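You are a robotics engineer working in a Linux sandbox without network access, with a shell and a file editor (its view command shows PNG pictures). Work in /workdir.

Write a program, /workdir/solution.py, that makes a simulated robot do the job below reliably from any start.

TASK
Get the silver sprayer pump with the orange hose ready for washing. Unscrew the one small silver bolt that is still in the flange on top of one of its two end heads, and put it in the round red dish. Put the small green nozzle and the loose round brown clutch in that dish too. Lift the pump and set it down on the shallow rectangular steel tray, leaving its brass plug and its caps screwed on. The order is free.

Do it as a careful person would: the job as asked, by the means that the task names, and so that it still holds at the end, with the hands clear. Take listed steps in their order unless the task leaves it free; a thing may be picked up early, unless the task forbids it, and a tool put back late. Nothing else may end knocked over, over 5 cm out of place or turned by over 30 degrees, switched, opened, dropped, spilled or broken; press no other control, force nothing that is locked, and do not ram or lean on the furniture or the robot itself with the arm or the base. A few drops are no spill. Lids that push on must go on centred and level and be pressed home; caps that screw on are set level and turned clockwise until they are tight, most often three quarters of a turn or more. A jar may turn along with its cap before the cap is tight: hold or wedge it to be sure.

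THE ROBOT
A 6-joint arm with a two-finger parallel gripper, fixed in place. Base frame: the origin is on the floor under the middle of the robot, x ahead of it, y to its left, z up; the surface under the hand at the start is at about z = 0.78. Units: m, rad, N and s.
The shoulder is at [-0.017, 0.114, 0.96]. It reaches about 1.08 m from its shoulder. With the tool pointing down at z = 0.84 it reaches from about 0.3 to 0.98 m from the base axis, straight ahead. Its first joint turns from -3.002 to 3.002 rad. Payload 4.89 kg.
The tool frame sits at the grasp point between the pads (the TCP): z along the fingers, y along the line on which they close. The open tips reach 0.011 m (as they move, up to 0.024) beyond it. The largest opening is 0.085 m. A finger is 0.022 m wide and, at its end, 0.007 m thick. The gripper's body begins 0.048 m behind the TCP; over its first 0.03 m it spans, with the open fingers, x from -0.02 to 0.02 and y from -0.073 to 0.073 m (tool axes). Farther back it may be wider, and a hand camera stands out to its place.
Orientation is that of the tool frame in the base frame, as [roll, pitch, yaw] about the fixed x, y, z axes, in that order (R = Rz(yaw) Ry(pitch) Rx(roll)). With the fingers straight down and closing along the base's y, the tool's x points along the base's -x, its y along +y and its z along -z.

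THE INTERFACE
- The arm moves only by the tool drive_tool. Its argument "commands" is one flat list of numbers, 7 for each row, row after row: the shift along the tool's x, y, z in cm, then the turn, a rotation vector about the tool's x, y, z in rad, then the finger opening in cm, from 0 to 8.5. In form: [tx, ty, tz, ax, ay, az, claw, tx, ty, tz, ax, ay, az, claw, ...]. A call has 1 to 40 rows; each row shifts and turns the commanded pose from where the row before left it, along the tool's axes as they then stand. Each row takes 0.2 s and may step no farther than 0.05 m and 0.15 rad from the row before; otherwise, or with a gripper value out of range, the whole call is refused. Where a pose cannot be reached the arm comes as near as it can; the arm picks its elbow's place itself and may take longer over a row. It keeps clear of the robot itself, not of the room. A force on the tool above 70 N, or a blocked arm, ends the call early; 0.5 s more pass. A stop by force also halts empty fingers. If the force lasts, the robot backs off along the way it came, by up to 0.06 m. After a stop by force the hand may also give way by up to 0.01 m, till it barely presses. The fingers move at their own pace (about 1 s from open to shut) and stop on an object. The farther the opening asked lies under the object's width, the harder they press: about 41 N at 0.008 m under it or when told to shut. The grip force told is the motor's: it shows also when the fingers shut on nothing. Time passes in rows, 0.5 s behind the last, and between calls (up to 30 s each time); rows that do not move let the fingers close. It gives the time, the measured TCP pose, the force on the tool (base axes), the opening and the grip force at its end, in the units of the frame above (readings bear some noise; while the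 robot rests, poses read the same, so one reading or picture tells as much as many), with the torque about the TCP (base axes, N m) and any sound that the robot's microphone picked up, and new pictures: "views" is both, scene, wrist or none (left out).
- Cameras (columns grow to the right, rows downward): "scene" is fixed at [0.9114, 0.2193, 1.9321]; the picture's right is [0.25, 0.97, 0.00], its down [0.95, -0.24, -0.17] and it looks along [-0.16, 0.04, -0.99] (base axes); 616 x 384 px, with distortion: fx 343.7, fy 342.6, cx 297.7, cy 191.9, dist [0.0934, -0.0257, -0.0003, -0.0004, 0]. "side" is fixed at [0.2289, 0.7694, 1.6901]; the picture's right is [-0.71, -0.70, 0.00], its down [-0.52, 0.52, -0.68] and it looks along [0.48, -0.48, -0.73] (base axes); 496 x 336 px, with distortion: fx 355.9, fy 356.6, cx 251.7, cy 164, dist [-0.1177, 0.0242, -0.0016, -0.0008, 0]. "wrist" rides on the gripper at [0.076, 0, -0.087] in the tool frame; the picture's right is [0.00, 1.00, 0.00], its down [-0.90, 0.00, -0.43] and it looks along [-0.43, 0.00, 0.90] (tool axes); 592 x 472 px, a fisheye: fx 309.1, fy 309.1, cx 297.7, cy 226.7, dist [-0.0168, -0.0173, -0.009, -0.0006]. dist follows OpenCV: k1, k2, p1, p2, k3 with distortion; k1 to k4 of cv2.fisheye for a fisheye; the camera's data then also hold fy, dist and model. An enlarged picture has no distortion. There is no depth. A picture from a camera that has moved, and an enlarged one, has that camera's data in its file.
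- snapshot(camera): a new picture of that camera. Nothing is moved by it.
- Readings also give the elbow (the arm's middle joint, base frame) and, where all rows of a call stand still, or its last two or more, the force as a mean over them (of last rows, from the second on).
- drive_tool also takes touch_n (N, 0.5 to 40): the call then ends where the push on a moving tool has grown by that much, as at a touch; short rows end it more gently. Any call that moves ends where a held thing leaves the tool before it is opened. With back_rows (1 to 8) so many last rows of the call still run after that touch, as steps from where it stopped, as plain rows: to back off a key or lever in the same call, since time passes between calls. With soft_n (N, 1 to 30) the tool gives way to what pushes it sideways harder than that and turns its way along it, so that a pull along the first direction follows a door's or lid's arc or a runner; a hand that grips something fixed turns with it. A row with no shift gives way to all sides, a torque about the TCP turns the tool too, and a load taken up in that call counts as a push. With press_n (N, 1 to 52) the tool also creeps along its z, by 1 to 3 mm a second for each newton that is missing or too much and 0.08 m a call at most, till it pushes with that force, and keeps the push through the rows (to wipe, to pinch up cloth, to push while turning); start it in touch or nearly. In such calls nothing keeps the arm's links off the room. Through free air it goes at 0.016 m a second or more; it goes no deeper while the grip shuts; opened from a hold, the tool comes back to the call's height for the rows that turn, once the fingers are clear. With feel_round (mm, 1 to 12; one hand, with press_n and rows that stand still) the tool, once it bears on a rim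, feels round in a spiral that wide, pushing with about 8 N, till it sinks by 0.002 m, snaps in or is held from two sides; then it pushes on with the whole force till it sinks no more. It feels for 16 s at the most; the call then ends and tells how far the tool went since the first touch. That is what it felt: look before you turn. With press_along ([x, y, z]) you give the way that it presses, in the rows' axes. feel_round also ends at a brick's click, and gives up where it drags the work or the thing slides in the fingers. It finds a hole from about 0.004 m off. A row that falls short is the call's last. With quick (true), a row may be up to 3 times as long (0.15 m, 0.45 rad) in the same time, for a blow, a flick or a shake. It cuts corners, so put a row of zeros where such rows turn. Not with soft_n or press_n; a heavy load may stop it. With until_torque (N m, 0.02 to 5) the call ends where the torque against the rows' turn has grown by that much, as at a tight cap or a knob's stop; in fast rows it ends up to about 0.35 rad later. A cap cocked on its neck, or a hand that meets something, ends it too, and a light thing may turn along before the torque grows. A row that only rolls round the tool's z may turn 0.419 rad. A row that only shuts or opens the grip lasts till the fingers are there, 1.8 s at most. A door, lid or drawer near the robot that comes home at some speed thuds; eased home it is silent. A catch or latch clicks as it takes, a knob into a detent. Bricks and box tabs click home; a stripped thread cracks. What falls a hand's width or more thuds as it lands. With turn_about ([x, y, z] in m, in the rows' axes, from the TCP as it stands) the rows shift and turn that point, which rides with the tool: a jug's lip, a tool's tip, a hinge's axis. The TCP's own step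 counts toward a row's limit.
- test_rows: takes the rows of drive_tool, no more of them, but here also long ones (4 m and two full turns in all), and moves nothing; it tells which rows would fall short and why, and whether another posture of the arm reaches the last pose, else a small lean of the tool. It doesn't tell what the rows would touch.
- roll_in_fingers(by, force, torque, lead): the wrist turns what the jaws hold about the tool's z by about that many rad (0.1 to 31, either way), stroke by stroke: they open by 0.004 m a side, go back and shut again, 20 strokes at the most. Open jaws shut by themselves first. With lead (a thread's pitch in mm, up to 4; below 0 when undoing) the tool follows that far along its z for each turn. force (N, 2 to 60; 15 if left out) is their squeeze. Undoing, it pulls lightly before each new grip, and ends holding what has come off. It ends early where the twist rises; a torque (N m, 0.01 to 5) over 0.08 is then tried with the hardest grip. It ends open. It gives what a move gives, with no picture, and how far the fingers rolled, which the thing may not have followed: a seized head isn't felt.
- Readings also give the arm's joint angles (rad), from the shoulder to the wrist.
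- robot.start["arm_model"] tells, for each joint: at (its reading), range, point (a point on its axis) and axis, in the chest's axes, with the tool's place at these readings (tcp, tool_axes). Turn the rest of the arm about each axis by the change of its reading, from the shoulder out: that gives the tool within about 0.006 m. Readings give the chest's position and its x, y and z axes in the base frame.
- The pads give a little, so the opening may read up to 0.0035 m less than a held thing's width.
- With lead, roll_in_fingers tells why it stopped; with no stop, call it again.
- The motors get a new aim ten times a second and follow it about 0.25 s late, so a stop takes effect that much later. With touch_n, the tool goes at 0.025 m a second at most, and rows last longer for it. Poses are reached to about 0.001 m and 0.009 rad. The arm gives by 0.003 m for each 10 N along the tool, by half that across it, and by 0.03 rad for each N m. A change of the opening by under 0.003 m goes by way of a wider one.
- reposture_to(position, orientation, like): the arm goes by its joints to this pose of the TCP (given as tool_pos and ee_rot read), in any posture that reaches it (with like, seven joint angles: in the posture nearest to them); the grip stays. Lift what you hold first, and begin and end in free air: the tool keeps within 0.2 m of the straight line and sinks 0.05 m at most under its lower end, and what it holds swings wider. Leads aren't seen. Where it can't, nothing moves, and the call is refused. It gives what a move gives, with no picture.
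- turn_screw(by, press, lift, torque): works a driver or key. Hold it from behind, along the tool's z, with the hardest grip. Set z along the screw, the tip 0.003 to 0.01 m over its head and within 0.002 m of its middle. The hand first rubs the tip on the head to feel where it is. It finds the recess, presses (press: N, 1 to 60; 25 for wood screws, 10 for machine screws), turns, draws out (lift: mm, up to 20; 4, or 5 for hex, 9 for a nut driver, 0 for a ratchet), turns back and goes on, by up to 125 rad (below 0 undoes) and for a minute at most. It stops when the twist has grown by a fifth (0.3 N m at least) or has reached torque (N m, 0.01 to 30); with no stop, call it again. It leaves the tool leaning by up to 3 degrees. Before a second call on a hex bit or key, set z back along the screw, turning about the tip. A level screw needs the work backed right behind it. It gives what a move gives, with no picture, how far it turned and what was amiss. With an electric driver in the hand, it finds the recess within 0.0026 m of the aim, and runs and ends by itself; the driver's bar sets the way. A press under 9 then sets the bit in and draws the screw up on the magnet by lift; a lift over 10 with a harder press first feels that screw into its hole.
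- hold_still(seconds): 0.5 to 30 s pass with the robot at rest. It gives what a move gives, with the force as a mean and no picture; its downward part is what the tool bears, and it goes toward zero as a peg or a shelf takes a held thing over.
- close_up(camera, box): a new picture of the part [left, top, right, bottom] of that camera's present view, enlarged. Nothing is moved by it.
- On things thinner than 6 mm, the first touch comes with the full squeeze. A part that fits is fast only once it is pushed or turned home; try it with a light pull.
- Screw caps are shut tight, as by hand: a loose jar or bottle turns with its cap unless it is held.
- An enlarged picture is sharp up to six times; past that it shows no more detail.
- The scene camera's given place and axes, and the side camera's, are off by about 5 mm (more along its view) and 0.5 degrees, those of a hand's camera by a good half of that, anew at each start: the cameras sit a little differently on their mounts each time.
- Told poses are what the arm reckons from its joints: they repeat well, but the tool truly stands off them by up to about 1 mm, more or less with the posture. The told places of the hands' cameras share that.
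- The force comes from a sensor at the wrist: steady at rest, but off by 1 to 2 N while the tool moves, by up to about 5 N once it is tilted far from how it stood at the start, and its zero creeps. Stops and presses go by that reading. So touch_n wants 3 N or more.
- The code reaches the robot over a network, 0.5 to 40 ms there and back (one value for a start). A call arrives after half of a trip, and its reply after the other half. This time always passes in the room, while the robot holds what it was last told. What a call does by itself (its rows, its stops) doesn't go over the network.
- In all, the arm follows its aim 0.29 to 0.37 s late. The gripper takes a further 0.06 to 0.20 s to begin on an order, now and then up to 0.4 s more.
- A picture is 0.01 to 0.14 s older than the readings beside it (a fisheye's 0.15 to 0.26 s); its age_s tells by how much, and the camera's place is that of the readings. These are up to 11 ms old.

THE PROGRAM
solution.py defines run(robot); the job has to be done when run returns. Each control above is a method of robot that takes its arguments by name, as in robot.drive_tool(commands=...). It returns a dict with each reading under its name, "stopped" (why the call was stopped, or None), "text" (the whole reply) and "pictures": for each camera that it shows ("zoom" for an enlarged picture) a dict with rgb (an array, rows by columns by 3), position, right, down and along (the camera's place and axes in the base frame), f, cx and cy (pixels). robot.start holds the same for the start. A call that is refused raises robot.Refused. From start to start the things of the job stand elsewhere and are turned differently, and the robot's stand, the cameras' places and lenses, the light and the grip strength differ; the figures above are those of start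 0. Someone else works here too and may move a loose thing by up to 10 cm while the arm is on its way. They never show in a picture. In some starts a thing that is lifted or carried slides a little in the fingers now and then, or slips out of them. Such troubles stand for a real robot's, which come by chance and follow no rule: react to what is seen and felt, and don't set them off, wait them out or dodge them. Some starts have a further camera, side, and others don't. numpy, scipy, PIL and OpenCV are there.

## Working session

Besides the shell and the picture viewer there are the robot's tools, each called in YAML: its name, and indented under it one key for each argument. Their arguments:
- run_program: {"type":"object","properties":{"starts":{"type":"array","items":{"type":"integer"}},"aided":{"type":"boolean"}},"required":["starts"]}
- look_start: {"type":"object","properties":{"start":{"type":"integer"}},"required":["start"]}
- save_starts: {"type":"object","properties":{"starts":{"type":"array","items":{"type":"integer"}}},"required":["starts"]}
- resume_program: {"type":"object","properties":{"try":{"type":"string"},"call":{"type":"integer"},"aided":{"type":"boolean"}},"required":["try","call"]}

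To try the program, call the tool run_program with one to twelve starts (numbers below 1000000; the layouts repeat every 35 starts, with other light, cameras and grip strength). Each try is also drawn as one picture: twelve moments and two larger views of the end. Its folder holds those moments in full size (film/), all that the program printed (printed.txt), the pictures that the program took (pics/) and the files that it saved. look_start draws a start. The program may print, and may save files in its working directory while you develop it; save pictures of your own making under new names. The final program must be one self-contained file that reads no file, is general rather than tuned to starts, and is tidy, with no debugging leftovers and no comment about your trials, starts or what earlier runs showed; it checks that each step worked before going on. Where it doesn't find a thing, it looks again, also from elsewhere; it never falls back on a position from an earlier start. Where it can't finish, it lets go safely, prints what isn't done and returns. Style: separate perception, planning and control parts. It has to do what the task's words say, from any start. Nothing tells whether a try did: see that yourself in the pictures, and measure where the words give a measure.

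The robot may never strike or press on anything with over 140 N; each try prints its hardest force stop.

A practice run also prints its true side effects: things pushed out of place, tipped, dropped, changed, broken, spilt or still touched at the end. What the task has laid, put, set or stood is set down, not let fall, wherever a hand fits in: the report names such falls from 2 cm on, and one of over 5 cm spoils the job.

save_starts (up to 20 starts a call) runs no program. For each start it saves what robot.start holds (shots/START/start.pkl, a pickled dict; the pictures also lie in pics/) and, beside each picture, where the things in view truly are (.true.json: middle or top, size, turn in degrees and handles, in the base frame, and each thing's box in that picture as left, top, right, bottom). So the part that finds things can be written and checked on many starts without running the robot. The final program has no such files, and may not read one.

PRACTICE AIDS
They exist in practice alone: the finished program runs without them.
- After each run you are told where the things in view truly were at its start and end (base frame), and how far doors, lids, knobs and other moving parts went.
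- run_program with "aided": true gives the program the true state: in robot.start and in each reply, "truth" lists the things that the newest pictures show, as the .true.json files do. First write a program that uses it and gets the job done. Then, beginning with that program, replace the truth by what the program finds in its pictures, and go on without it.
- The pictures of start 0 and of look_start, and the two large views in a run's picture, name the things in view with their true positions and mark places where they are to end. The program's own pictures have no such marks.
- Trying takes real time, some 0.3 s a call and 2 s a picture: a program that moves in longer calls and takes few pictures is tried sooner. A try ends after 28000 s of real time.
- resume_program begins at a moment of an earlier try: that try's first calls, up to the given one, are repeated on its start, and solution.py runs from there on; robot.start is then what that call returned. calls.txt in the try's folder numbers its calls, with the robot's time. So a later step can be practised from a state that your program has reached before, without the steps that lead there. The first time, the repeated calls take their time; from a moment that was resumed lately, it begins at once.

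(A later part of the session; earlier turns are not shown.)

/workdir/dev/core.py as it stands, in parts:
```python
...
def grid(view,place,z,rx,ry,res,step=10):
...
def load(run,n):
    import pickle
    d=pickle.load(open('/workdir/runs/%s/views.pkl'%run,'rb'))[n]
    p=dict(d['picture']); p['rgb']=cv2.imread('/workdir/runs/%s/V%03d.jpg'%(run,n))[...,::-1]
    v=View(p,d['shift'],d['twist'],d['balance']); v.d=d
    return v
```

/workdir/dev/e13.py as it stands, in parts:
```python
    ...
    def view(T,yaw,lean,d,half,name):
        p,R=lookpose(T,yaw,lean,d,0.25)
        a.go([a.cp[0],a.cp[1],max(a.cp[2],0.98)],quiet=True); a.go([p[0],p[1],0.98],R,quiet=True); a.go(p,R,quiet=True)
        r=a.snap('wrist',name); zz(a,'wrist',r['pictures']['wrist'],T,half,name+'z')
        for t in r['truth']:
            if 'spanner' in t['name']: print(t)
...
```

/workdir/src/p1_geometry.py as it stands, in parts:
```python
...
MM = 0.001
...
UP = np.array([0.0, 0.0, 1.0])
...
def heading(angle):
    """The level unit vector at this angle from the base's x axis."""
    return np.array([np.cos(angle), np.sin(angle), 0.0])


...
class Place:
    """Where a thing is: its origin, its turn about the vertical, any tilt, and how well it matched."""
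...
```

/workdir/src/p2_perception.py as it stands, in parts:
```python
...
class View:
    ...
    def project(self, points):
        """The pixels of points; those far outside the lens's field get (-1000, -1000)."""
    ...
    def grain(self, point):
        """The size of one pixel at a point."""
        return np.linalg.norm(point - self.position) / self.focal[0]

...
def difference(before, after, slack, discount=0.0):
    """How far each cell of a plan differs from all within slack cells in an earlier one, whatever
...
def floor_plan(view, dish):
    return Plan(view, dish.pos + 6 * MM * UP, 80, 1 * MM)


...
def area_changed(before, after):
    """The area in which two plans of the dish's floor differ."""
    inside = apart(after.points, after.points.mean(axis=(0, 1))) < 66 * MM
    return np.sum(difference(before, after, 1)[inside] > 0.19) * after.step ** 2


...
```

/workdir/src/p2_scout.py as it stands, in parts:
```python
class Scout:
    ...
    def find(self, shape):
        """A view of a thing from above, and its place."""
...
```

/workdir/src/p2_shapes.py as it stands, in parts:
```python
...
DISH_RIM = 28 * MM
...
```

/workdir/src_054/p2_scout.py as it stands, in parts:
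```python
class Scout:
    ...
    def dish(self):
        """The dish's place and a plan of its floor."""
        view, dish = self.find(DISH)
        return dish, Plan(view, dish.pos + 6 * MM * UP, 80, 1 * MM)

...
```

```bash
cd /workdir && grep -v "locate\|sight\|fit_mount" runs/056_start120/log.txt | cut -c1-170 | head -48; grep -n "lump_on_rim\|area_changed" runs/056_start120/log.txt | cut -c1-160
```

```text
 663.6 > let_go 
 663.6  > release 
 663.6   . #1 rows 3  -> [ 976.3   72.8 1000. ] F[-0.9  0.8 -0.2] Mz 0.00 w24.1 g0 
 665.3   . #2 rows 7  -> [ 972.9   72.7 1029.8] F[-0.2  0.5 -0.6] Mz 0.00 w24.1 g0 
 667.4  . #3 rows 1  -> [ 972.7   72.8 1029.9] F[-0.3  0.5 -0.6] Mz -0.01 w24.1 g0 
 668.3 > put_in_dish  bolt
 668.3  > find  dish
 668.3   . #4 rows 3  -> [ 976.7   70.6 1000.4] F[-0.4  0.7  0. ] Mz 0.00 w24.1 g0 
 669.6  find -> [V0 P(1000.6 70.2 780.0 a0.0 s0.64)] 
 669.6  > perch  bolt V0 P(1000.6 70.2 780.0 a0.0 s0.64)
 669.6   lump_on_rim V0 P(1000.6 70.2 780.0 a0.0 s0.64) -> P(938.7 105.1 808.0 a-29.4 s0.26) 
 669.6  perch -> P(938.7 105.1 808.0 a-29.4 s0.26) 
 669.6  > fetch  bolt V0 P(1000.6 70.2 780.0 a0.0 s0.64)
 669.6   > perch  bolt V0 P(1000.6 70.2 780.0 a0.0 s0.64)
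 669.6    lump_on_rim V0 P(1000.6 70.2 780.0 a0.0 s0.64) -> P(938.7 105.1 808.0 a-29.4 s0.26) 
 669.6   perch -> P(938.7 105.1 808.0 a-29.4 s0.26) 
 669.6   > take  bolt V0 P(938.7 105.1 808.0 a-29.4 s0.26)
 669.6    plan_grasp bolt P(938.7 105.1 808.0 a-29.4 s0.26) V0 [[1000.6   70.2   81.   808. ]] [] -> T(938.7 105.1 832.4 y-29.4 l0.0) 
 669.6    . #7 rows 12  -> [938.9 105.3 892.3] F[-0.6  0.4 -0.4] Mz 0.01 w28.1 g0 
 673.1    . #10 rows 1  -> [938.7 105.2 891.3] F[-0.5  0.2  0. ] Mz -0.02 w28.1 g0 
 674.1    . #11 rows 11 touch -> [939.  105.2 837.4] F[-0.5  0.7  0.3] Mz -0.01 w28.1 g0 
 677.0    . #12 rows 9 touch -> [938.9 105.5 831.7] F[-0.2  0.5  0.8] Mz -0.01 w28.1 g0 stopped in row 9: the force on the tool changed by as much as was asked; the comma
 679.5    . #13 rows 2  -> [938.8 105.5 832.9] F[-0.5  0.6  0.1] Mz -0.02 w28.1 g0 
 680.6    . #14 rows 3  -> [938.8 105.5 832.9] F[-0.5  0.1 -0.1] Mz -0.01 w18.8 g40 
 682.3    . #15 rows 3  -> [938.8 105.5 832.9] F[-0.6  0.2 -0.3] Mz -0.01 w18.8 g5 
 684.4   take -> P(938.7 105.1 808.0 a-29.4 s0.26) 
 684.4  fetch -> 0.0244 
 684.4  . #16 rows 12  -> [935.7  44.4 847.6] F[-0.5  0.7 -0.5] Mz -0.01 w18.8 g6 
 687.5  . #17 rows 8 touch -> [935.6  44.5 832.6] F[-0.5  0.1  0.5] Mz 0.01 w18.8 g6 
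 689.8  > release 
 689.8   . #18 rows 3  -> [935.6  44.5 832.7] F[-0.3 -0.1  0. ] Mz 0.00 w27.3 g0 
 691.5   . #19 rows 6  -> [935.6  44.5 862.5] F[-0.4  0.  -0.4] Mz -0.01 w27.3 g0 
 693.4  > find  dish
 693.4   . #20 rows 10  -> [ 978.5   68.7 1000.5] F[-1.   0.4 -0.3] Mz -0.01 w27.3 g0 
 696.2  find -> [V4 P(1000.6 70.2 780.0 a0.0 s0.56)] 
 696.2  > perch  bolt V4 P(1000.6 70.2 780.0 a0.0 s0.56)
 696.2   lump_on_rim V4 P(1000.6 70.2 780.0 a0.0 s0.56) -> None 
 696.2  area_changed   -> 0 
 696.2 ! put_in_dish Trouble('the bolt is not seen in the dish')
 696.2 > let_go 
 696.2  > release 
 696.2   . #23 rows 3  -> [ 978.5   68.7 1000.4] F[-0.8  0.2 -0.2] Mz -0.02 w35.1 g0 
 698.1   . #24 rows 7  -> [ 973.3   68.4 1030.1] F[-0.4  0.6 -0.6] Mz -0.02 w35.1 g0 
 700.3  . #25 rows 1  -> [ 973.2   68.4 1030.2] F[-0.5  0.7 -0.5] Mz -0.03 w35.1 g0 
 701.2 > put_in_dish  bolt
 701.2  > find  dish
 701.2   . #26 rows 3  -> [ 978.6   67.8 1000.3] F[-0.6  0.3  0.3] Mz 0.01 w35.1 g0 
 702.5  find -> [V6 P(999.8 70.0 780.0 a0.0 s0.67)] 
13: 669.6   lump_on_rim V0 P(1000.6 70.2 780.0 a0.0 s0.64) -> P(938.7 105.1 808.0 a-29.4 s0.26) 
17: 669.6    lump_on_rim V0 P(1000.6 70.2 780.0 a0.0 s0.64) -> P(938.7 105.1 808.0 a-29.4 s0.26) 
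42: 696.2   lump_on_rim V4 P(1000.6 70.2 780.0 a0.0 s0.56) -> None 
43: 696.2  area_changed   -> 0 
57: 702.5   lump_on_rim V6 P(999.8 70.0 780.0 a0.0 s0.67) -> None 
58: 702.5  area_changed   -> 0 
61: 702.5    lump_on_rim V6 P(999.8 70.0 780.0 a0.0 s0.67) -> None 
106: 739.6   lump_on_rim V17 P(997.4 72.4 780.0 a0.0 s0.69) -> None 
107: 739.6  area_changed   -> 4e-06 
110: 739.6    lump_on_rim V17 P(997.4 72.4 780.0 a0.0 s0.69) -> None 
152: 770.1   lump_on_rim V28 P(998.0 73.4 780.0 a0.0 s0.69) -> None 
153: 770.1  area_changed   -> 0 
156: 770.1    lump_on_rim V28 P(998.0 73.4 780.0 a0.0 s0.69) -> None 
198: 800.7   lump_on_rim V39 P(998.0 73.4 780.0 a0.0 s0.70) -> None 
199: 800.7  area_changed   -> 0 
202: 800.7    lump_on_rim V39 P(998.0 73.4 780.0 a0.0 s0.70) -> None 
246: 833.6   lump_on_rim V50 P(998.6 74.4 780.0 a0.0 s0.69) -> None 
247: 833.6  area_changed   -> 0.000108 
```

```bash
cd /workdir && cat > dev/t33.py <<'E'
exec(open('/workdir/dev/core.py').read())
ims=[]
for n,x,y in ((0,1000.6,70.2),(4,1000.6,70.2),(39,998,73.4),(50,998.6,74.4)):
    v=load('056_start120',n); d=Place(np.array([x,y,780])*MM); print(v.position)
    ims.append(grid(v,d,0.808,(-95,95),(-95,95),0.5,0))
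cv2.imwrite('/workdir/v/b.png',np.hstack(ims))
E
python3 dev/t33.py
```

```text
[0.8849 0.0637 1.0694]
[0.8866 0.0623 1.0694]
[0.8806786  0.06699611 1.07222339]
[0.88053041 0.06631721 1.07254612]
```

View /workdir/v/b.png

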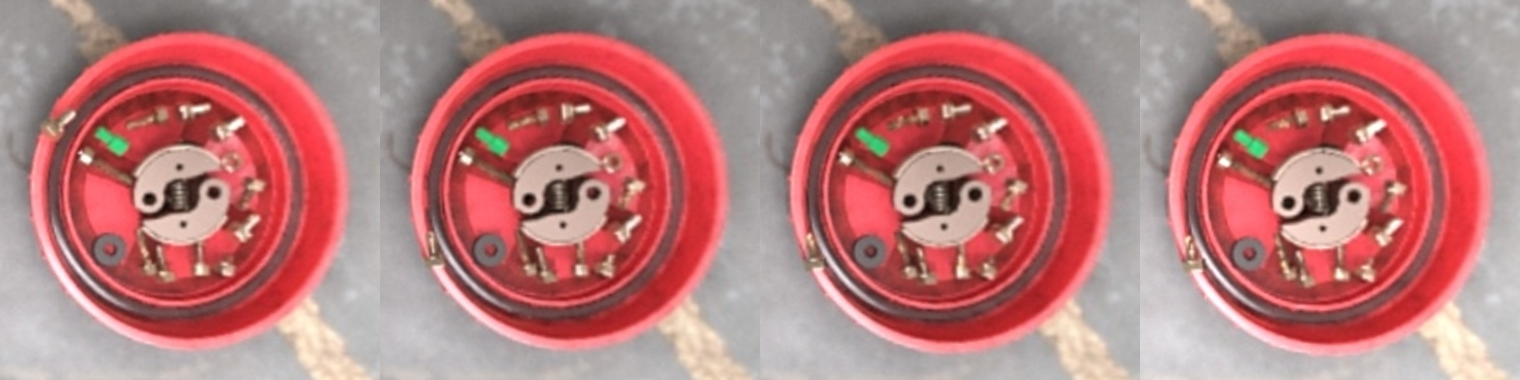

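```bash
cd /workdir && cat > dev/t34.py <<'E'
import json,re,glob
exec(open('/workdir/dev/core.py').read())
def prof(view,dish,mode,lo,hi):
    angles, radii = np.radians(np.arange(360)), MM * np.arange(lo, hi+1)
    points = dish.pos + DISH_RIM * UP + radii[:, None, None] * np.array([heading(angle) for angle in angles])
    r,g,b=np.moveaxis(np.log(cv2.remap(cv2.GaussianBlur(view.rgb,(0,0),max(0.3,0.5*MM/view.grain(dish.pos))), view.project(points).astype(np.float32), None, cv2.INTER_LINEAR) + 20.0),-1,0)
    x=g-b
    e=(x-median_filter(x,(1,41),mode='wrap')).clip(0)
    p=gaussian_filter1d(e.mean(0),2,mode='wrap'); return round(float(p.max()),3),int(p.argmax())
cfg=[(z,lo,hi) for z in (1,0) for lo,hi in ((70,77),(68,77))]
def allp(run,n,p): return [prof(load(run,n-z),p,0,lo,hi) for z,lo,hi in cfg]
def views(run):
    L=open('/workdir/runs/%s/log.txt'%run).read()
    return [(int(n),Place(np.array([float(x),float(y),780])*MM)) for n,x,y in re.findall(r'locate V(\d+) dish P\([^)]*\) 0.008 0.3 -> P\(([-\d.]+) ([-\d.]+)',L)]
if __name__=='__main__':
    for n,p in views('056_start120')[:4]: print(n,allp('056_start120',n,p))
    res=[]
    for run in sorted(glob.glob('/workdir/runs/041_*')+glob.glob('/workdir/runs/05[03]_*')):
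        run=run.split('/')[-1]
        for n,p in views(run): res.append((allp(run,n,p),run,n))
    for k in range(len(cfg)): print(cfg[k],[(r[0][k],r[1][4:],r[2]) for r in sorted(res,key=lambda r:-r[0][k][0])[:4]])
E
python3 dev/t34.py
```

```text
1 [(0.15, 155), (0.128, 155), (0.173, 154), (0.141, 155)]
5 [(0.103, 206), (0.084, 206), (0.147, 205), (0.118, 205)]
7 [(0.12, 206), (0.098, 206), (0.159, 206), (0.13, 206)]
18 [(0.109, 207), (0.088, 207), (0.15, 205), (0.121, 205)]
(1, 70, 77) [((0.071, 190), 'start102', 69), ((0.06, 246), 'start100', 35), ((0.051, 189), 'start67', 93), ((0.049, 190), 'start72', 69)]
(1, 68, 77) [((0.059, 190), 'start102', 69), ((0.05, 247), 'start100', 35), ((0.045, 244), 'start100', 27), ((0.044, 185), 'start89', 204)]
(0, 70, 77) [((0.051, 189), 'start67', 93), ((0.047, 191), 'start67', 26), ((0.045, 188), 'start102', 28), ((0.041, 188), 'start67', 57)]
(0, 68, 77) [((0.065, 102), 'start71', 73), ((0.042, 189), 'start67', 93), ((0.039, 191), 'start67', 26), ((0.038, 188), 'start102', 28)]
```

```bash
cd /workdir && cat > dev/t35.py <<'E'
import json,re,glob
exec(open('/workdir/dev/core.py').read())
def views(run):
    L=open('/workdir/runs/%s/log.txt'%run).read()
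    cut=L.find('> put_in_dish  bolt'); 
    return [(int(m.group(1))-1,Place(np.array([float(m.group(2)),float(m.group(3)),780])*MM)) for m in re.finditer(r'locate V(\d+) dish P\([^)]*\) 0.008 0.3 -> P\(([-\d.]+) ([-\d.]+)',L) if m.start()>cut]
def both(run,a,b):
    before=floor_plan(load(run,a[0]),a[1]); v=load(run,b[0])
    A=[area_changed(before,floor_plan(v,Place(b[1].pos+MM*np.array([x,y,0])))) for x in (0,-1,1) for y in (0,-1,1)]
    return round(A[0]*1e6),round(min(A)*1e6)
pos,neg=[],[]
for run in sorted(glob.glob('/workdir/runs/041_*')+glob.glob('/workdir/runs/05[036]_*')):
    run=run.split('/')[-1]; V=views(run)
    if len(V)<2: continue
    if run not in ('056_start120','050_start89'): pos.append((both(run,V[0],V[-1]),run[4:])); V=V[:-1]
    neg+=[(both(run,V[0],b),run[4:],b[0]) for b in V[1:]]
print(sorted(pos,key=lambda r:r[0][1])[:8]); print(len(neg),sorted(neg,reverse=True)[:8])
E
python3 dev/t35.py
```

```text
[((33, 33), 'start71'), ((57, 57), 'start98'), ((97, 73), 'start96'), ((120, 120), 'start83'), ((152, 142), 'start86'), ((237, 168), 'start72'), ((188, 170), 'start100'), ((208, 176), 'start77')]
37 [((198, 196), 'start84', 160), ((198, 189), 'start84', 143), ((111, 0), 'start120', 50), ((52, 50), 'start93', 74), ((41, 29), 'start90', 85), ((28, 23), 'start89', 76), ((22, 13), 'start70', 84), ((19, 15), 'start84', 120)]
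```

```bash
cd /workdir && cat > dev/t36.py <<'E'
exec(open('/workdir/dev/t35.py').read().split('pos,neg=')[0])
cols=[]
for run,n in (('053_start93',74),('050_start90',85),('050_start89',76),('041_start70',84),('041_start71',None),('053_start98',None)):
    V=views(run); b=V[-1] if n is None else [v for v in V if v[0]==n][0]
    p,q=floor_plan(load(run,V[0][0]),V[0][1]),floor_plan(load(run,b[0]),b[1]); d=difference(p,q,1)
    ims=[p.rgb[...,::-1],q.rgb[...,::-1],np.dstack([d*600,d*600,np.where(d>0.19,0,d*600)])]
    cols.append(cv2.resize(np.vstack(ims).clip(0,255).astype(np.uint8),None,fx=1.5,fy=1.5,interpolation=cv2.INTER_CUBIC))
cv2.imwrite('/workdir/v/b.png',np.hstack(cols))
E
python3 dev/t36.py
```

```text
(no output)
```

View /workdir/v/b.png

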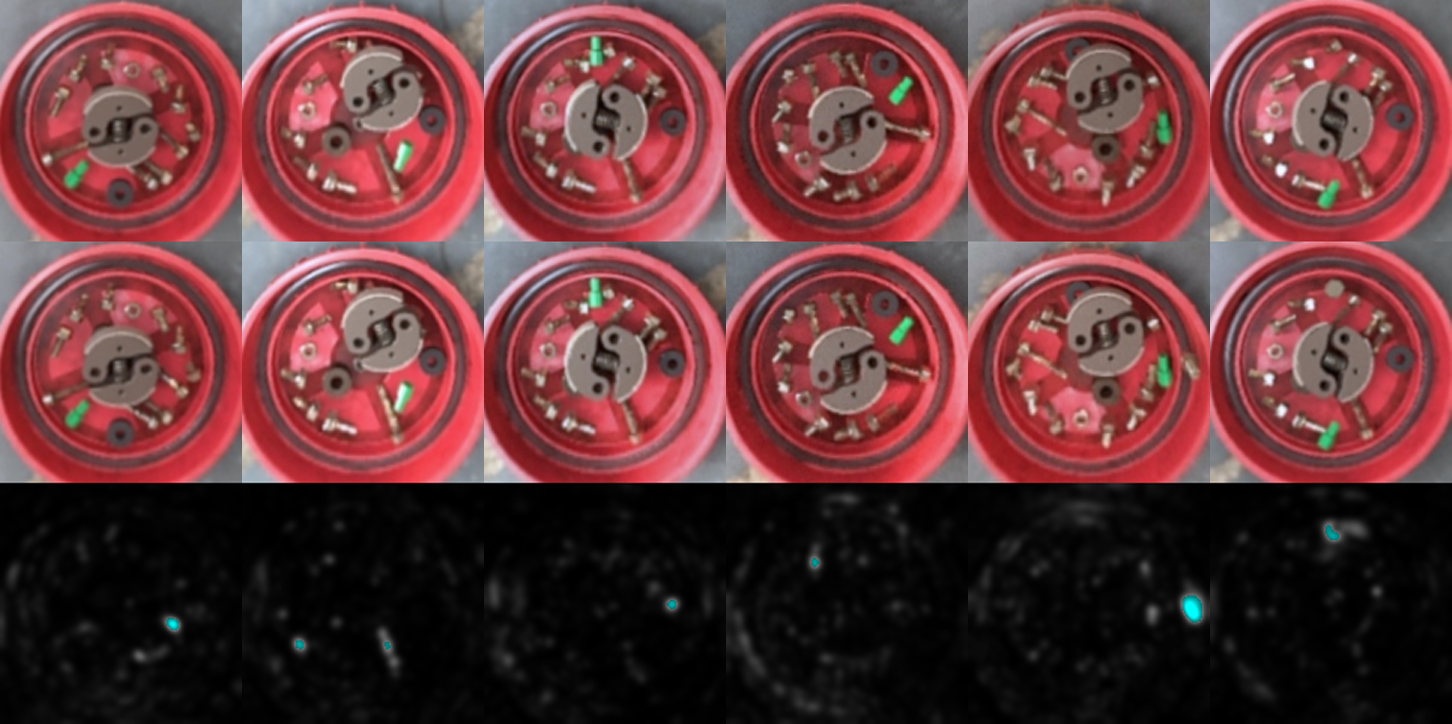

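```bash
cd /workdir && wc -l src/* && grep -n "def " src/p2_perception.py && cat dev/x12.py && cat dev/t34.py
```

```text
  148 src/p1_geometry.py
  332 src/p2_perception.py
  159 src/p2_scout.py
  124 src/p2_shapes.py
  367 src/p3_planning.py
  248 src/p4_control.py
  387 src/p5_job.py
 1765 total
8:    def __init__(self, picture, shift=(0, 0, 0), twist=(0, 0, 0), balance=None):
22:    def project(self, points):
32:    def grain(self, point):
36:    def passes(self, target, point):
46:    def __init__(self, view, centre, cells, step, blur=0.0):
59:    def layer(self, name):
65:    def share(self, name, points):
70:    def work_out(self, name):
97:    def edges(self):
101:def edge_field(rgb, blur):
110:def ramp(value, zero, one):
127:def line(layer, height, corners, count, weight=1.0):
138:def ring(layer, height, centre, radius, count, weight=1.0, arc=(0, 360)):
144:def box(left, right, low, high):
161:    def radius(self):
165:    def middle(self):
170:def match(views, shape, guess, reach, swing, step, count=1):
177:    def layer(z, name):
206:def refine(views, shape, place):
216:def locate(views, shape, guess, reach, swing=np.pi):
224:def fit_in_space(views, shape, guess, reach, swing, blur):
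236:    def mismatch(changes):
253:def candidates(view, shape):
264:def fit_mount(sightings, pump, mount):
267:    def misses(values):
280:def stripe(view, spanner):
282:    def shade(*spans):
290:def difference(before, after, slack, discount=0.0):
301:def floor_plan(view, dish):
305:def lump_on_rim(view, dish):
319:def area_changed(before, after):
325:def newcomers(before, after, centre):


def run(robot):
    job = Job(robot); arm, scout, hand = job.arm, job.scout, job.hand
    hand.let_go()
    scout.known[DISH.name] = Place(np.array([0.999, 0.072, BENCH]))
    scout.known[FALLEN_BOLT.name] = Place(np.array([0.94, 0.1, BENCH])); job.hole = np.array([0.57, 0.34, 0.86])
    normal, spots = job.lay_in_dish, [(0.3, 70), (-0.4, 73), (0.0, 67), (0.6, 72)]
    def lay(part, dish, floor, hang):
        print("holding, width", round(arm.width * 1000, 1), np.round(arm.pose.pos * 1000))
        if not spots: return normal(part, dish, floor, hang)
        a, r = spots.pop(0); way = bearing(dish.pos - SHOULDER) + a
        pose = reach_for(dish.pos - r * MM * heading(way), way, part.width, BENCH + DISH_RIM)
        hand.carry(arm.aim.moved(0.015 * UP), pose.moved(0.015 * UP)); hand.ease(pose); hand.release()
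    job.lay_in_dish = lay
    print(job.attempt("bolt", lambda: job.put_in_dish(LOOSE_BOLT)))
import json,re,glob
exec(open('/workdir/dev/core.py').read())
def prof(view,dish,mode,lo,hi):
    angles, radii = np.radians(np.arange(360)), MM * np.arange(lo, hi+1)
    points = dish.pos + DISH_RIM * UP + radii[:, None, None] * np.array([heading(angle) for angle in angles])
    r,g,b=np.moveaxis(np.log(cv2.remap(cv2.GaussianBlur(view.rgb,(0,0),max(0.3,0.5*MM/view.grain(dish.pos))), view.project(points).astype(np.float32), None, cv2.INTER_LINEAR) + 20.0),-1,0)
    x=g-b
    e=(x-median_filter(x,(1,41),mode='wrap')).clip(0)
    p=gaussian_filter1d(e.mean(0),2,mode='wrap'); return round(float(p.max()),3),int(p.argmax())
cfg=[(z,lo,hi) for z in (1,0) for lo,hi in ((70,77),(68,77))]
def allp(run,n,p): return [prof(load(run,n-z),p,0,lo,hi) for z,lo,hi in cfg]
def views(run):
    L=open('/workdir/runs/%s/log.txt'%run).read()
    return [(int(n),Place(np.array([float(x),float(y),780])*MM)) for n,x,y in re.findall(r'locate V(\d+) dish P\([^)]*\) 0.008 0.3 -> P\(([-\d.]+) ([-\d.]+)',L)]
if __name__=='__main__':
    for n,p in views('056_start120')[:4]: print(n,allp('056_start120',n,p))
    res=[]
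    for run in sorted(glob.glob('/workdir/runs/041_*')+glob.glob('/workdir/runs/05[03]_*')):
        run=run.split('/')[-1]
        for n,p in views(run): res.append((allp(run,n,p),run,n))
    for k in range(len(cfg)): print(cfg[k],[(r[0][k],r[1][4:],r[2]) for r in sorted(res,key=lambda r:-r[0][k][0])[:4]])
```

```bash
cd /workdir && cat src/p5_job.py
```

```text
# ======================================================================================
# The job
# ======================================================================================

TRIES = 6
SWEEP = 0.75  # one pull of the spanner


class Job:
    """The steps of the job. Each checks its own result and may be begun afresh after trouble."""

    def __init__(self, robot):
        self.arm = Arm(robot)
        self.scout = Scout(robot, self.arm)
        self.hand = Hand(self.arm, self.scout)
        self.under_way = self.floor_before = None
        self.in_dish = []
        self.bolt_on_pump = PORTS[0]
        self.hole = None
        self.spanner_laid, self.spanner_stripe = True, 0.0
        self.pump_offset = PUMP_OFFSET
        self.spanner_home = self.pump_home = self.tray_home = None

    def attempt(self, what, step):
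        """Whether a step gets done within a few tries."""
        for _ in range(TRIES):
            try:
                step()
                return True
            except Slipped:
                load = self.hand.part.shape.name if self.hand.part else "load"
                print(f"While trying to {what}: the {load} has slipped out of the fingers.")
            except Trouble as trouble:
                print(f"While trying to {what}: {trouble}.")
            self.hand.let_go()
        return False

    def look_pump_over(self):
        """Notes which head has the bolt, so that the pump can be set down with that head in the open."""
        pump, bolt = self.scout.study_flanges()
        self.bolt_on_pump = pump.own(bolt.pos)

    # ---- Into the dish ----

    def put_in_dish(self, part):
        """Brings a part to the dish unless it is there already, and looks to see that it has arrived."""
        view, dish = self.scout.find(DISH)
        if self.under_way is not part:
            self.under_way, self.floor_before = part, floor_plan(view, dish)
        if not self.has_arrived(part, view, dish):
            hang = self.fetch(part, view, dish)
            self.lay_in_dish(part, dish, floor_plan(view, dish), hang)
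            view, dish = self.scout.find(DISH)
            if not self.has_arrived(part, view, dish):
                raise Trouble(f"the {part.shape.name} is not seen in the dish")
        self.in_dish.append((self.scout.known[part.shape.name].pos - dish.pos, part.radius))

    def perch(self, part, view, dish):
        """The place of a small part that has come to rest on the dish's rim, or else nothing."""
        last = self.scout.known.get(part.shape.name)
        return part.small and last and apart(last.pos, dish.pos) < 0.15 and lump_on_rim(view, dish)

    def has_arrived(self, part, view, dish):
        """Whether a part was last seen in the dish, or left the fingers by it and shows as a change there."""
        last = self.scout.known.get(part.shape.name)
        if last is None or self.perch(part, view, dish):
            return False
        if last.score > 0:
            return apart(last.pos, dish.pos) < 0.07
        return apart(last.pos, dish.pos) < 0.11 and area_changed(self.floor_before, floor_plan(view, dish)) > part.patch

    def fetch(self, part, view, dish):
        """Gets a part into the hand. Returns how far it reaches below the grasp point."""
        perch = self.perch(part, view, dish)
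        if perch:
            self.hand.take(on_rim(part), view, perch)
        elif part is LOOSE_BOLT:
            return self.fetch_bolt(dish)
        else:
            self.hand.take(part, *self.scout.find(part.shape))
        return fingertip(part.width)

    def lay_in_dish(self, part, dish, floor, hang):
        """Carries the held part over the dish, following it if it has been moved, and sets the part down."""
        for _ in range(3):
            laid = [(*(dish.pos + spot)[:2], radius, BENCH + 0.02) for spot, radius in self.in_dish]
            release = plan_release(part, dish, floor, np.reshape(laid, (-1, 4)))
            above = release.moved((OVER_RIMS - OVER_SCREWS + hang - fingertip(part.width)) * UP)
            self.hand.carry_to_dish(above, dish, hang)
            seen = locate(self.scout.look(), DISH, dish, SHOVE)
            if apart(seen.pos, dish.pos) < 10 * MM:
                self.hand.ease(release)
                return self.hand.release()
            dish, floor = seen, None
        raise Trouble("the dish is not under the hand")

    # ---- The bolt ----

    def fetch_bolt(self, dish):
        """Takes the bolt from its flange, or from where it has fallen. Returns how far it reaches down."""
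        pump, bolt = self.scout.study_flanges()
        if bolt.score > 0:
            self.take_bolt_out(pump, bolt, dish)
            return fingertip(LOOSE_BOLT.width) + BOLT_LENGTH
        if self.hole is None:
            raise Trouble("no bolt is seen in the flanges")
        elsewhere = [(self.hole, 10 * MM), (dish.pos + DISH_RIM * UP, 76 * MM)]
        self.hand.take(LOOSE_BOLT, *self.scout.find_fallen(FALLEN_BOLT, elsewhere))
        return fingertip(LOOSE_BOLT.width)

    def take_bolt_out(self, pump, bolt, dish):
        """Loosens and unscrews the bolt, and ends with it in the fingers."""
        top = self.touch_bolt(bolt)
        bolt = bolt.at(max(BENCH, top - fingertip(0) - BOLT_TOP))
        loosened_earlier = self.hole is not None
        if not loosened_earlier and not self.loosen_by_hand(bolt, top):
            self.loosen_with_spanner(pump, bolt, top)
        self.scout.memorise(bolt.pos, dish.pos)
        self.hole, self.scout.known[FALLEN_BOLT.name] = bolt.pos + BOLT_TOP * UP, Place(bolt.pos)
        self.unscrew(bolt, top)

    def touch_bolt(self, bolt):
        """The height of the tool at which the shut fingers touch the bolt's top."""
        above = on_bolt(bolt, 0, BENCH + BOLT_TOP + fingertip(0) + 12 * MM).moved(3 * MM * heading(bolt.angle))
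        self.arm.travel(above, 0.0)
        touched = self.arm.feel(above.moved(-16.5 * MM * UP), force=3, speed=CREEP)
        top = self.arm.pose.pos[2]
        self.arm.move(above, speed=SLOW)
        if not touched or top < above.pos[2] - 15 * MM:
            raise Trouble("the bolt's head is not felt")
        return top

    def straddle(self, bolt, turn, top):
        """Lowers the open fingers round the bolt's head. Returns their height."""
        pose = on_bolt(bolt, turn, top - 4.6 * MM)
        self.arm.travel(pose.moved(12 * MM * UP), OFF_THE_HEAD)
        if self.arm.feel(pose, speed=CREEP) and self.arm.pose.pos[2] > pose.pos[2] + 1.5 * MM:
            raise Trouble("the fingers do not get round the bolt's head")
        self.arm.move(pose, speed=GENTLE, settle=1)
        return pose.pos[2]

    def loosen_by_hand(self, bolt, top):
        """Whether the bolt follows the fingers through the first part of a turn, where it is tight."""
        flats, gained = self.scout.look_at_flats(bolt), 0.0
        while gained < SIXTH / 2:
            start = square_on(bolt, flats, -0.7)
            turn = min(0.7, 0.7 - start)
            height = self.straddle(bolt, start, top)
            self.arm.drive(stroke(bolt, height, start, start, start + turn), turn_about=list(PIVOT))
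            self.arm.grip(OFF_THE_HEAD)
            before, flats = flats, self.scout.look_at_flats(bolt)
            followed = wrap(flats - before - turn / 2, SIXTH) + turn / 2
            if followed < 0.35 * turn:
                return False
            gained += followed
        return True

    def unscrew(self, bolt, top):
        """Turns the bolt a sixth at a time, until a light pull brings it away. The hand gives way
        to sideways strain, which would bind the bolt in its hole."""
        arm = self.arm
        turn = start = square_on(bolt, self.scout.look_at_flats(bolt), -SIXTH / 2)
        height = self.straddle(bolt, start, top)
        rest = arm.force
        for _ in range(int(6 * BOLT_LENGTH / PITCH)):
            rows = stroke(bolt, height, turn, start, SIXTH / 2)
            height += PITCH * (SIXTH / 2 - start) / (2 * np.pi)
            turn, start = SIXTH / 2, -SIXTH / 2
            held = on_bolt(bolt, turn, height)
            arm.drive(rows + [(held.moved(2 * MM * UP), 0.0)] * 5, turn_about=list(PIVOT))
            if not 8 * MM < arm.width < 13 * MM:
                raise Trouble("the fingers have lost the bolt's head")
            strain = arm.force - rest
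            if strain[2] > -2.2 and not arm.feel(held.moved(BOLT_LENGTH * UP), force=3, speed=CREEP):
                self.hand.part = LOOSE_BOLT
                return self.hand.relax()
            arm.move(held, speed=SLOW, settle=1)
            bolt = replace(bolt, pos=bolt.pos + 0.04 * MM * strain.clip(-4, 4) * (1, 1, 0))
        raise Trouble("the bolt does not come out")

    # ---- The spanner, for a bolt that is too tight for the fingers ----

    def loosen_with_spanner(self, pump, bolt, top):
        """Pulls with the spanner until the head is seen to have turned, and lays the spanner back."""
        flats = self.scout.flats(bolt)
        spanner, held_at = self.lift_spanner(*self.find_spanner())
        self.hand.carry(self.arm.aim.at(OVER_PUMP + fingertip(0)))
        spanner, held_at = self.spanner_in_hand(spanner, held_at)
        for _ in range(3):
            line = spanner_line(pump, bolt, flats, SWEEP)
            self.pull_spanner(spanner, held_at, at_height(bolt.pos, top - 3.4 * MM), line)
            spanner, held_at = self.spanner_in_hand(spanner, held_at)
            before, flats = flats, self.scout.flats(bolt)
            if abs(wrap(flats - before, SIXTH)) > 0.15:
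                return self.lay_spanner_back(spanner, held_at)
        self.lay_spanner_back(spanner, held_at)
        raise Trouble("the spanner has not turned the bolt")

    def find_spanner(self):
        """A view of the spanner lying flat, and its place."""
        on_edge = not self.spanner_laid and self.scout.spanner_on_edge()
        if on_edge:
            self.hand.topple(UPRIGHT_SPANNER, *on_edge)
        return self.scout.find(SPANNER)

    def lift_spanner(self, view, spanner):
        """Gets the spanner just off the bench and into the open. Returns where it lay and where the hand gripped it."""
        if self.spanner_home is None:
            self.spanner_home, self.spanner_stripe = spanner, stripe(view, spanner)
        spanner = self.hand.take(LOOSE_SPANNER, view, spanner)
        self.spanner_laid, grasp = False, self.arm.aim
        self.hand.carry(grasp.moved(4 * MM * UP), speed=GENTLE)
        self.hand.ease(self.arm.aim.moved(drawing_out(spanner, grasp, self.hand.obstacles(LOOSE_SPANNER))), SLOW)
        return spanner, grasp

    def spanner_in_hand(self, spanner, held_at):
        """The spanner's place as seen in the hand, and the hand's pose."""
        seen = self.scout.measure(self.scout.look(), JAW, spanner.carried(held_at, self.arm.pose), 12 * MM)
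        if seen.score < JAW.sure:
            raise Trouble("the spanner's jaw is not seen in the hand")
        return seen, self.arm.pose

    def pull_spanner(self, spanner, held_at, centre, line):
        """Pushes the jaw onto the head along a line, turns it and draws it off."""
        arm, jaw = self.arm, (spanner.pos - held_at.pos) * (1, 1, 0) @ held_at.rotation
        seated = Pose.placing(jaw, centre, natural(line + held_at.yaw - spanner.angle, centre))
        ready = seated.moved(-20 * MM * heading(line))
        self.hand.carry(arm.aim.at(OVER_PUMP + fingertip(0)), ready.at(OVER_PUMP + fingertip(0)), ready)
        arm.grip(0.0)
        arm.settle_on(ready)
        sweep, push = 0.0, max(1.0, 3.3 - arm.force @ heading(line))
        for wiggle in (0, 0, 1, -1, 1.5, -1.5, 0.5, -0.5, 1, -1):
            left = (seated.pos - arm.pose.pos) @ heading(line)
            if left < 2.5 * MM:
                sweep = SWEEP
                break
            aside = seated.moved(wiggle * MM * heading(line + np.pi / 2) - left * heading(line))
            arm.drive([(arm.aim.toward(aside, row / 5), 0.0) for row in range(1, 6)],
                      press_n=float(push), press_along=list(heading(line) @ seated.rotation))
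        pivot = (centre - arm.pose.pos) * (1, 1, 0) @ arm.aim.rotation
        turns = sweep * np.array([*np.linspace(0, 1, 16), 1, 0.93])
        arm.drive([(Pose.placing(pivot, centre, seated.yaw + turn), 0.0) for turn in turns])
        self.hand.carry(arm.aim.moved(-25 * MM * heading(line + turns[-1])), speed=SLOW)
        self.hand.relax()

    def lay_spanner_back(self, spanner, held_at):
        """Slides the held spanner in at its old place, under whatever overhangs it, and sets it down."""
        hand, home, start = self.hand, self.spanner_home, self.arm.aim
        columns = hand.obstacles(LOOSE_SPANNER)
        back = spanner.carrying(held_at, home).at(BENCH + fingertip(0) + 5 * MM)
        back = replace(back, yaw=natural(back.yaw, back.pos))
        clear = back.moved(drawing_out(home, back, columns))
        height = passing_height(start.pos, clear.pos, 0.11, columns) + fingertip(0)
        hand.carry(start.at(height), clear.at(height), clear)
        hand.ease(back, SLOW)
        hand.ease(self.arm.aim.moved(-7 * MM * UP), CREEP)
        hand.release()
        self.scout.known[SPANNER.name], self.spanner_laid = home, True

    def turn_spanner_over(self, view, spanner):
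        """Turns the spanner end over end, over the place where it belongs."""
        arm, hand, home = self.arm, self.hand, self.spanner_home
        spanner = hand.take(SPANNER_RING, view, spanner)
        self.spanner_laid, grasp = False, arm.aim
        site = Place(home.point((-0.1, 0, 0)), home.angle + np.pi).at(BENCH)
        upright, *over = plan_turning_over((spanner.point(RING) - grasp.pos) @ grasp.rotation, site)
        hand.carry(grasp.moved(4 * MM * UP), speed=GENTLE)
        hand.carry(grasp.moved(0.03 * UP), speed=SLOW)
        hand.carry(grasp.moved(0.15 * UP))
        hand.carry(upright.moved(15 * MM * UP))
        arm.grip(arm.width - 2 * MM)
        if not hand.ease(upright.moved(-8 * MM * UP), CREEP):
            raise Trouble("the spanner's jaw does not meet the bench")
        rise = (arm.aim.pos[2] - upright.pos[2]) * UP
        hand.carry(*(pose.moved(rise * share) for pose, share in zip(over, np.linspace(1, 0, len(over)))), speed=SLOW)
        hand.ease(arm.aim.moved(-15 * MM * UP), CREEP)
        hand.release()
        self.scout.known[SPANNER.name] = Place(arm.aim.pos - RING[0] * heading(site.angle), site.angle).at(BENCH)

    def tidy_spanner(self):
        """Makes sure that a borrowed spanner has been laid down where it was found, the same way up."""
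        for _ in range(TRIES if self.spanner_home else 0):
            view, spanner = self.find_spanner()
            astray = out_of_place(spanner, self.spanner_home)
            if not astray and stripe(view, spanner) < 0.45 * self.spanner_stripe:
                self.turn_spanner_over(view, spanner)
            elif astray or not self.spanner_laid:
                self.lay_spanner_back(*self.lift_spanner(view, spanner))
            else:
                return
        if self.spanner_home:
            raise Trouble("the spanner does not lie as it was found")

    # ---- The pump ----

    def set_pump_in_tray(self):
        """Moves the pump until it is seen standing level in the tray."""
        corrections = 0
        for count in range(2 * TRIES):
            views, pump = self.scout.size_up_pump()
            self.pump_home = self.pump_home or pump
            if self.tray_home is None or apart(pump.pos, self.tray_home.pos) > 0.22:
                self.bring_pump(views[0], pump, wary=count == 0)
                corrections = 0
            elif stands_in_tray(pump, self.setting(pump, self.tray_home)):
                return
            else:
                self.right_pump(views, pump, trusting=corrections < 3)
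                corrections += 1
        raise Trouble("the pump does not stand on the floor of the tray")

    def setting(self, pump, tray):
        """The pump's place in the tray, with the bolt's end toward the open bench."""
        return plan_setting(pump, tray, self.bolt_on_pump, self.pump_offset)

    def bring_pump(self, view, pump, wary):
        """Carries the pump to the tray. When wary, it turns back unless the tray is seen to be still there."""
        tray = self.tidy_tray()
        pump, grasp = self.lift_pump(view, pump)
        self.hand.steer(*(pump.carrying(grasp, place) for place in plan_approach(pump, self.setting(pump, tray))))
        gone = wary and locate(self.scout.look(), TRAY_RIM, tray, 5 * MM, 0.05).score < 0.6 * TRAY_RIM.sure
        (self.take_pump_home if gone else self.lower_pump)(pump, grasp, tray)

    def right_pump(self, views, pump, trusting):
        """Moves a pump that stands beside the tray or on its rim, aiming a little away from the end that
        is propped up. Where it hides the rim that it rests on, the tray may be trusted to be unmoved."""
        tray = self.scout.known[TRAY.name]
        seen = locate(views, TRAY_RIM, tray, SHOVE, 0.6)
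        if seen.score >= TRAY_RIM.sure:
            tray, usable = seen, not out_of_place(seen, self.tray_home, np.pi)
        else:
            usable = trusting and propped_up(pump)
        lifted = self.lift_pump(views[0], pump)
        if apart(pump.pos, self.setting(pump, tray).pos) < 15 * MM:
            self.pump_offset -= np.clip(0.06 * pump.lean, -1.2 * MM, 2.4 * MM)
        (self.lower_pump if usable else self.take_pump_home)(*lifted, tray)

    def tidy_tray(self):
        """The place of the empty tray, which is first drawn back if the pump has shoved it."""
        view, tray = self.scout.find(TRAY)
        if self.tray_home and out_of_place(tray, self.tray_home, np.pi):
            tray = self.hand.take(EMPTY_TRAY, view, tray)
            self.hand.steer(tray.carrying(self.arm.aim, self.tray_home, np.pi))
            self.hand.release()
            tray = self.scout.find(TRAY)[1]
            if out_of_place(tray, self.tray_home, np.pi):
                raise Trouble("the tray is out of its place")
        return tray

    def lift_pump(self, view, pump):
        """Lifts the pump and levels it. Returns where it stood and where the hand gripped it."""
        pump, grasp = self.hand.take_pump(view, pump), self.arm.pose
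        self.hand.carry(grasp.moved(12 * MM * UP), speed=GENTLE)
        self.hand.steer(pump.carrying(grasp, Place(at_height(pump.pos, PUMP_LIFTED), pump.angle)))
        return pump, grasp

    def take_pump_home(self, pump, grasp, tray):
        """Puts the pump back where it first stood, so that the tray can be seen whole."""
        way = plan_approach(self.pump_home, self.setting(self.pump_home, tray))
        self.hand.steer(*(pump.carrying(grasp, place) for place in reversed(way)))
        self.hand.let_go()

    def lower_pump(self, pump, grasp, tray):
        self.tray_home = self.tray_home or tray
        self.hand.steer(pump.carrying(grasp, self.setting(pump, tray).at(PUMP_LIFTED)))
        self.hand.let_go()


def run(robot):
    job = Job(robot)
    job.attempt("look the pump over", job.look_pump_over)
    steps = {
        "put the clutch in the dish": lambda: job.put_in_dish(LOOSE_CLUTCH),
        "put the nozzle in the dish": lambda: job.put_in_dish(LOOSE_NOZZLE),
        "set the pump in the tray": job.set_pump_in_tray,
        "unscrew the bolt and put it in the dish": lambda: job.put_in_dish(LOOSE_BOLT),
        "put the spanner back": job.tidy_spanner,
        "leave the pump standing in the tray": job.set_pump_in_tray,
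    }
    # What fell too close to the pump can be reached once the pump has gone, so there are two rounds.
    for _ in range(2):
        steps = {what: step for what, step in steps.items() if not job.attempt(what, step)}
    job.hand.let_go()
    for what in steps:
        print(f"Not done: {what}.")
```

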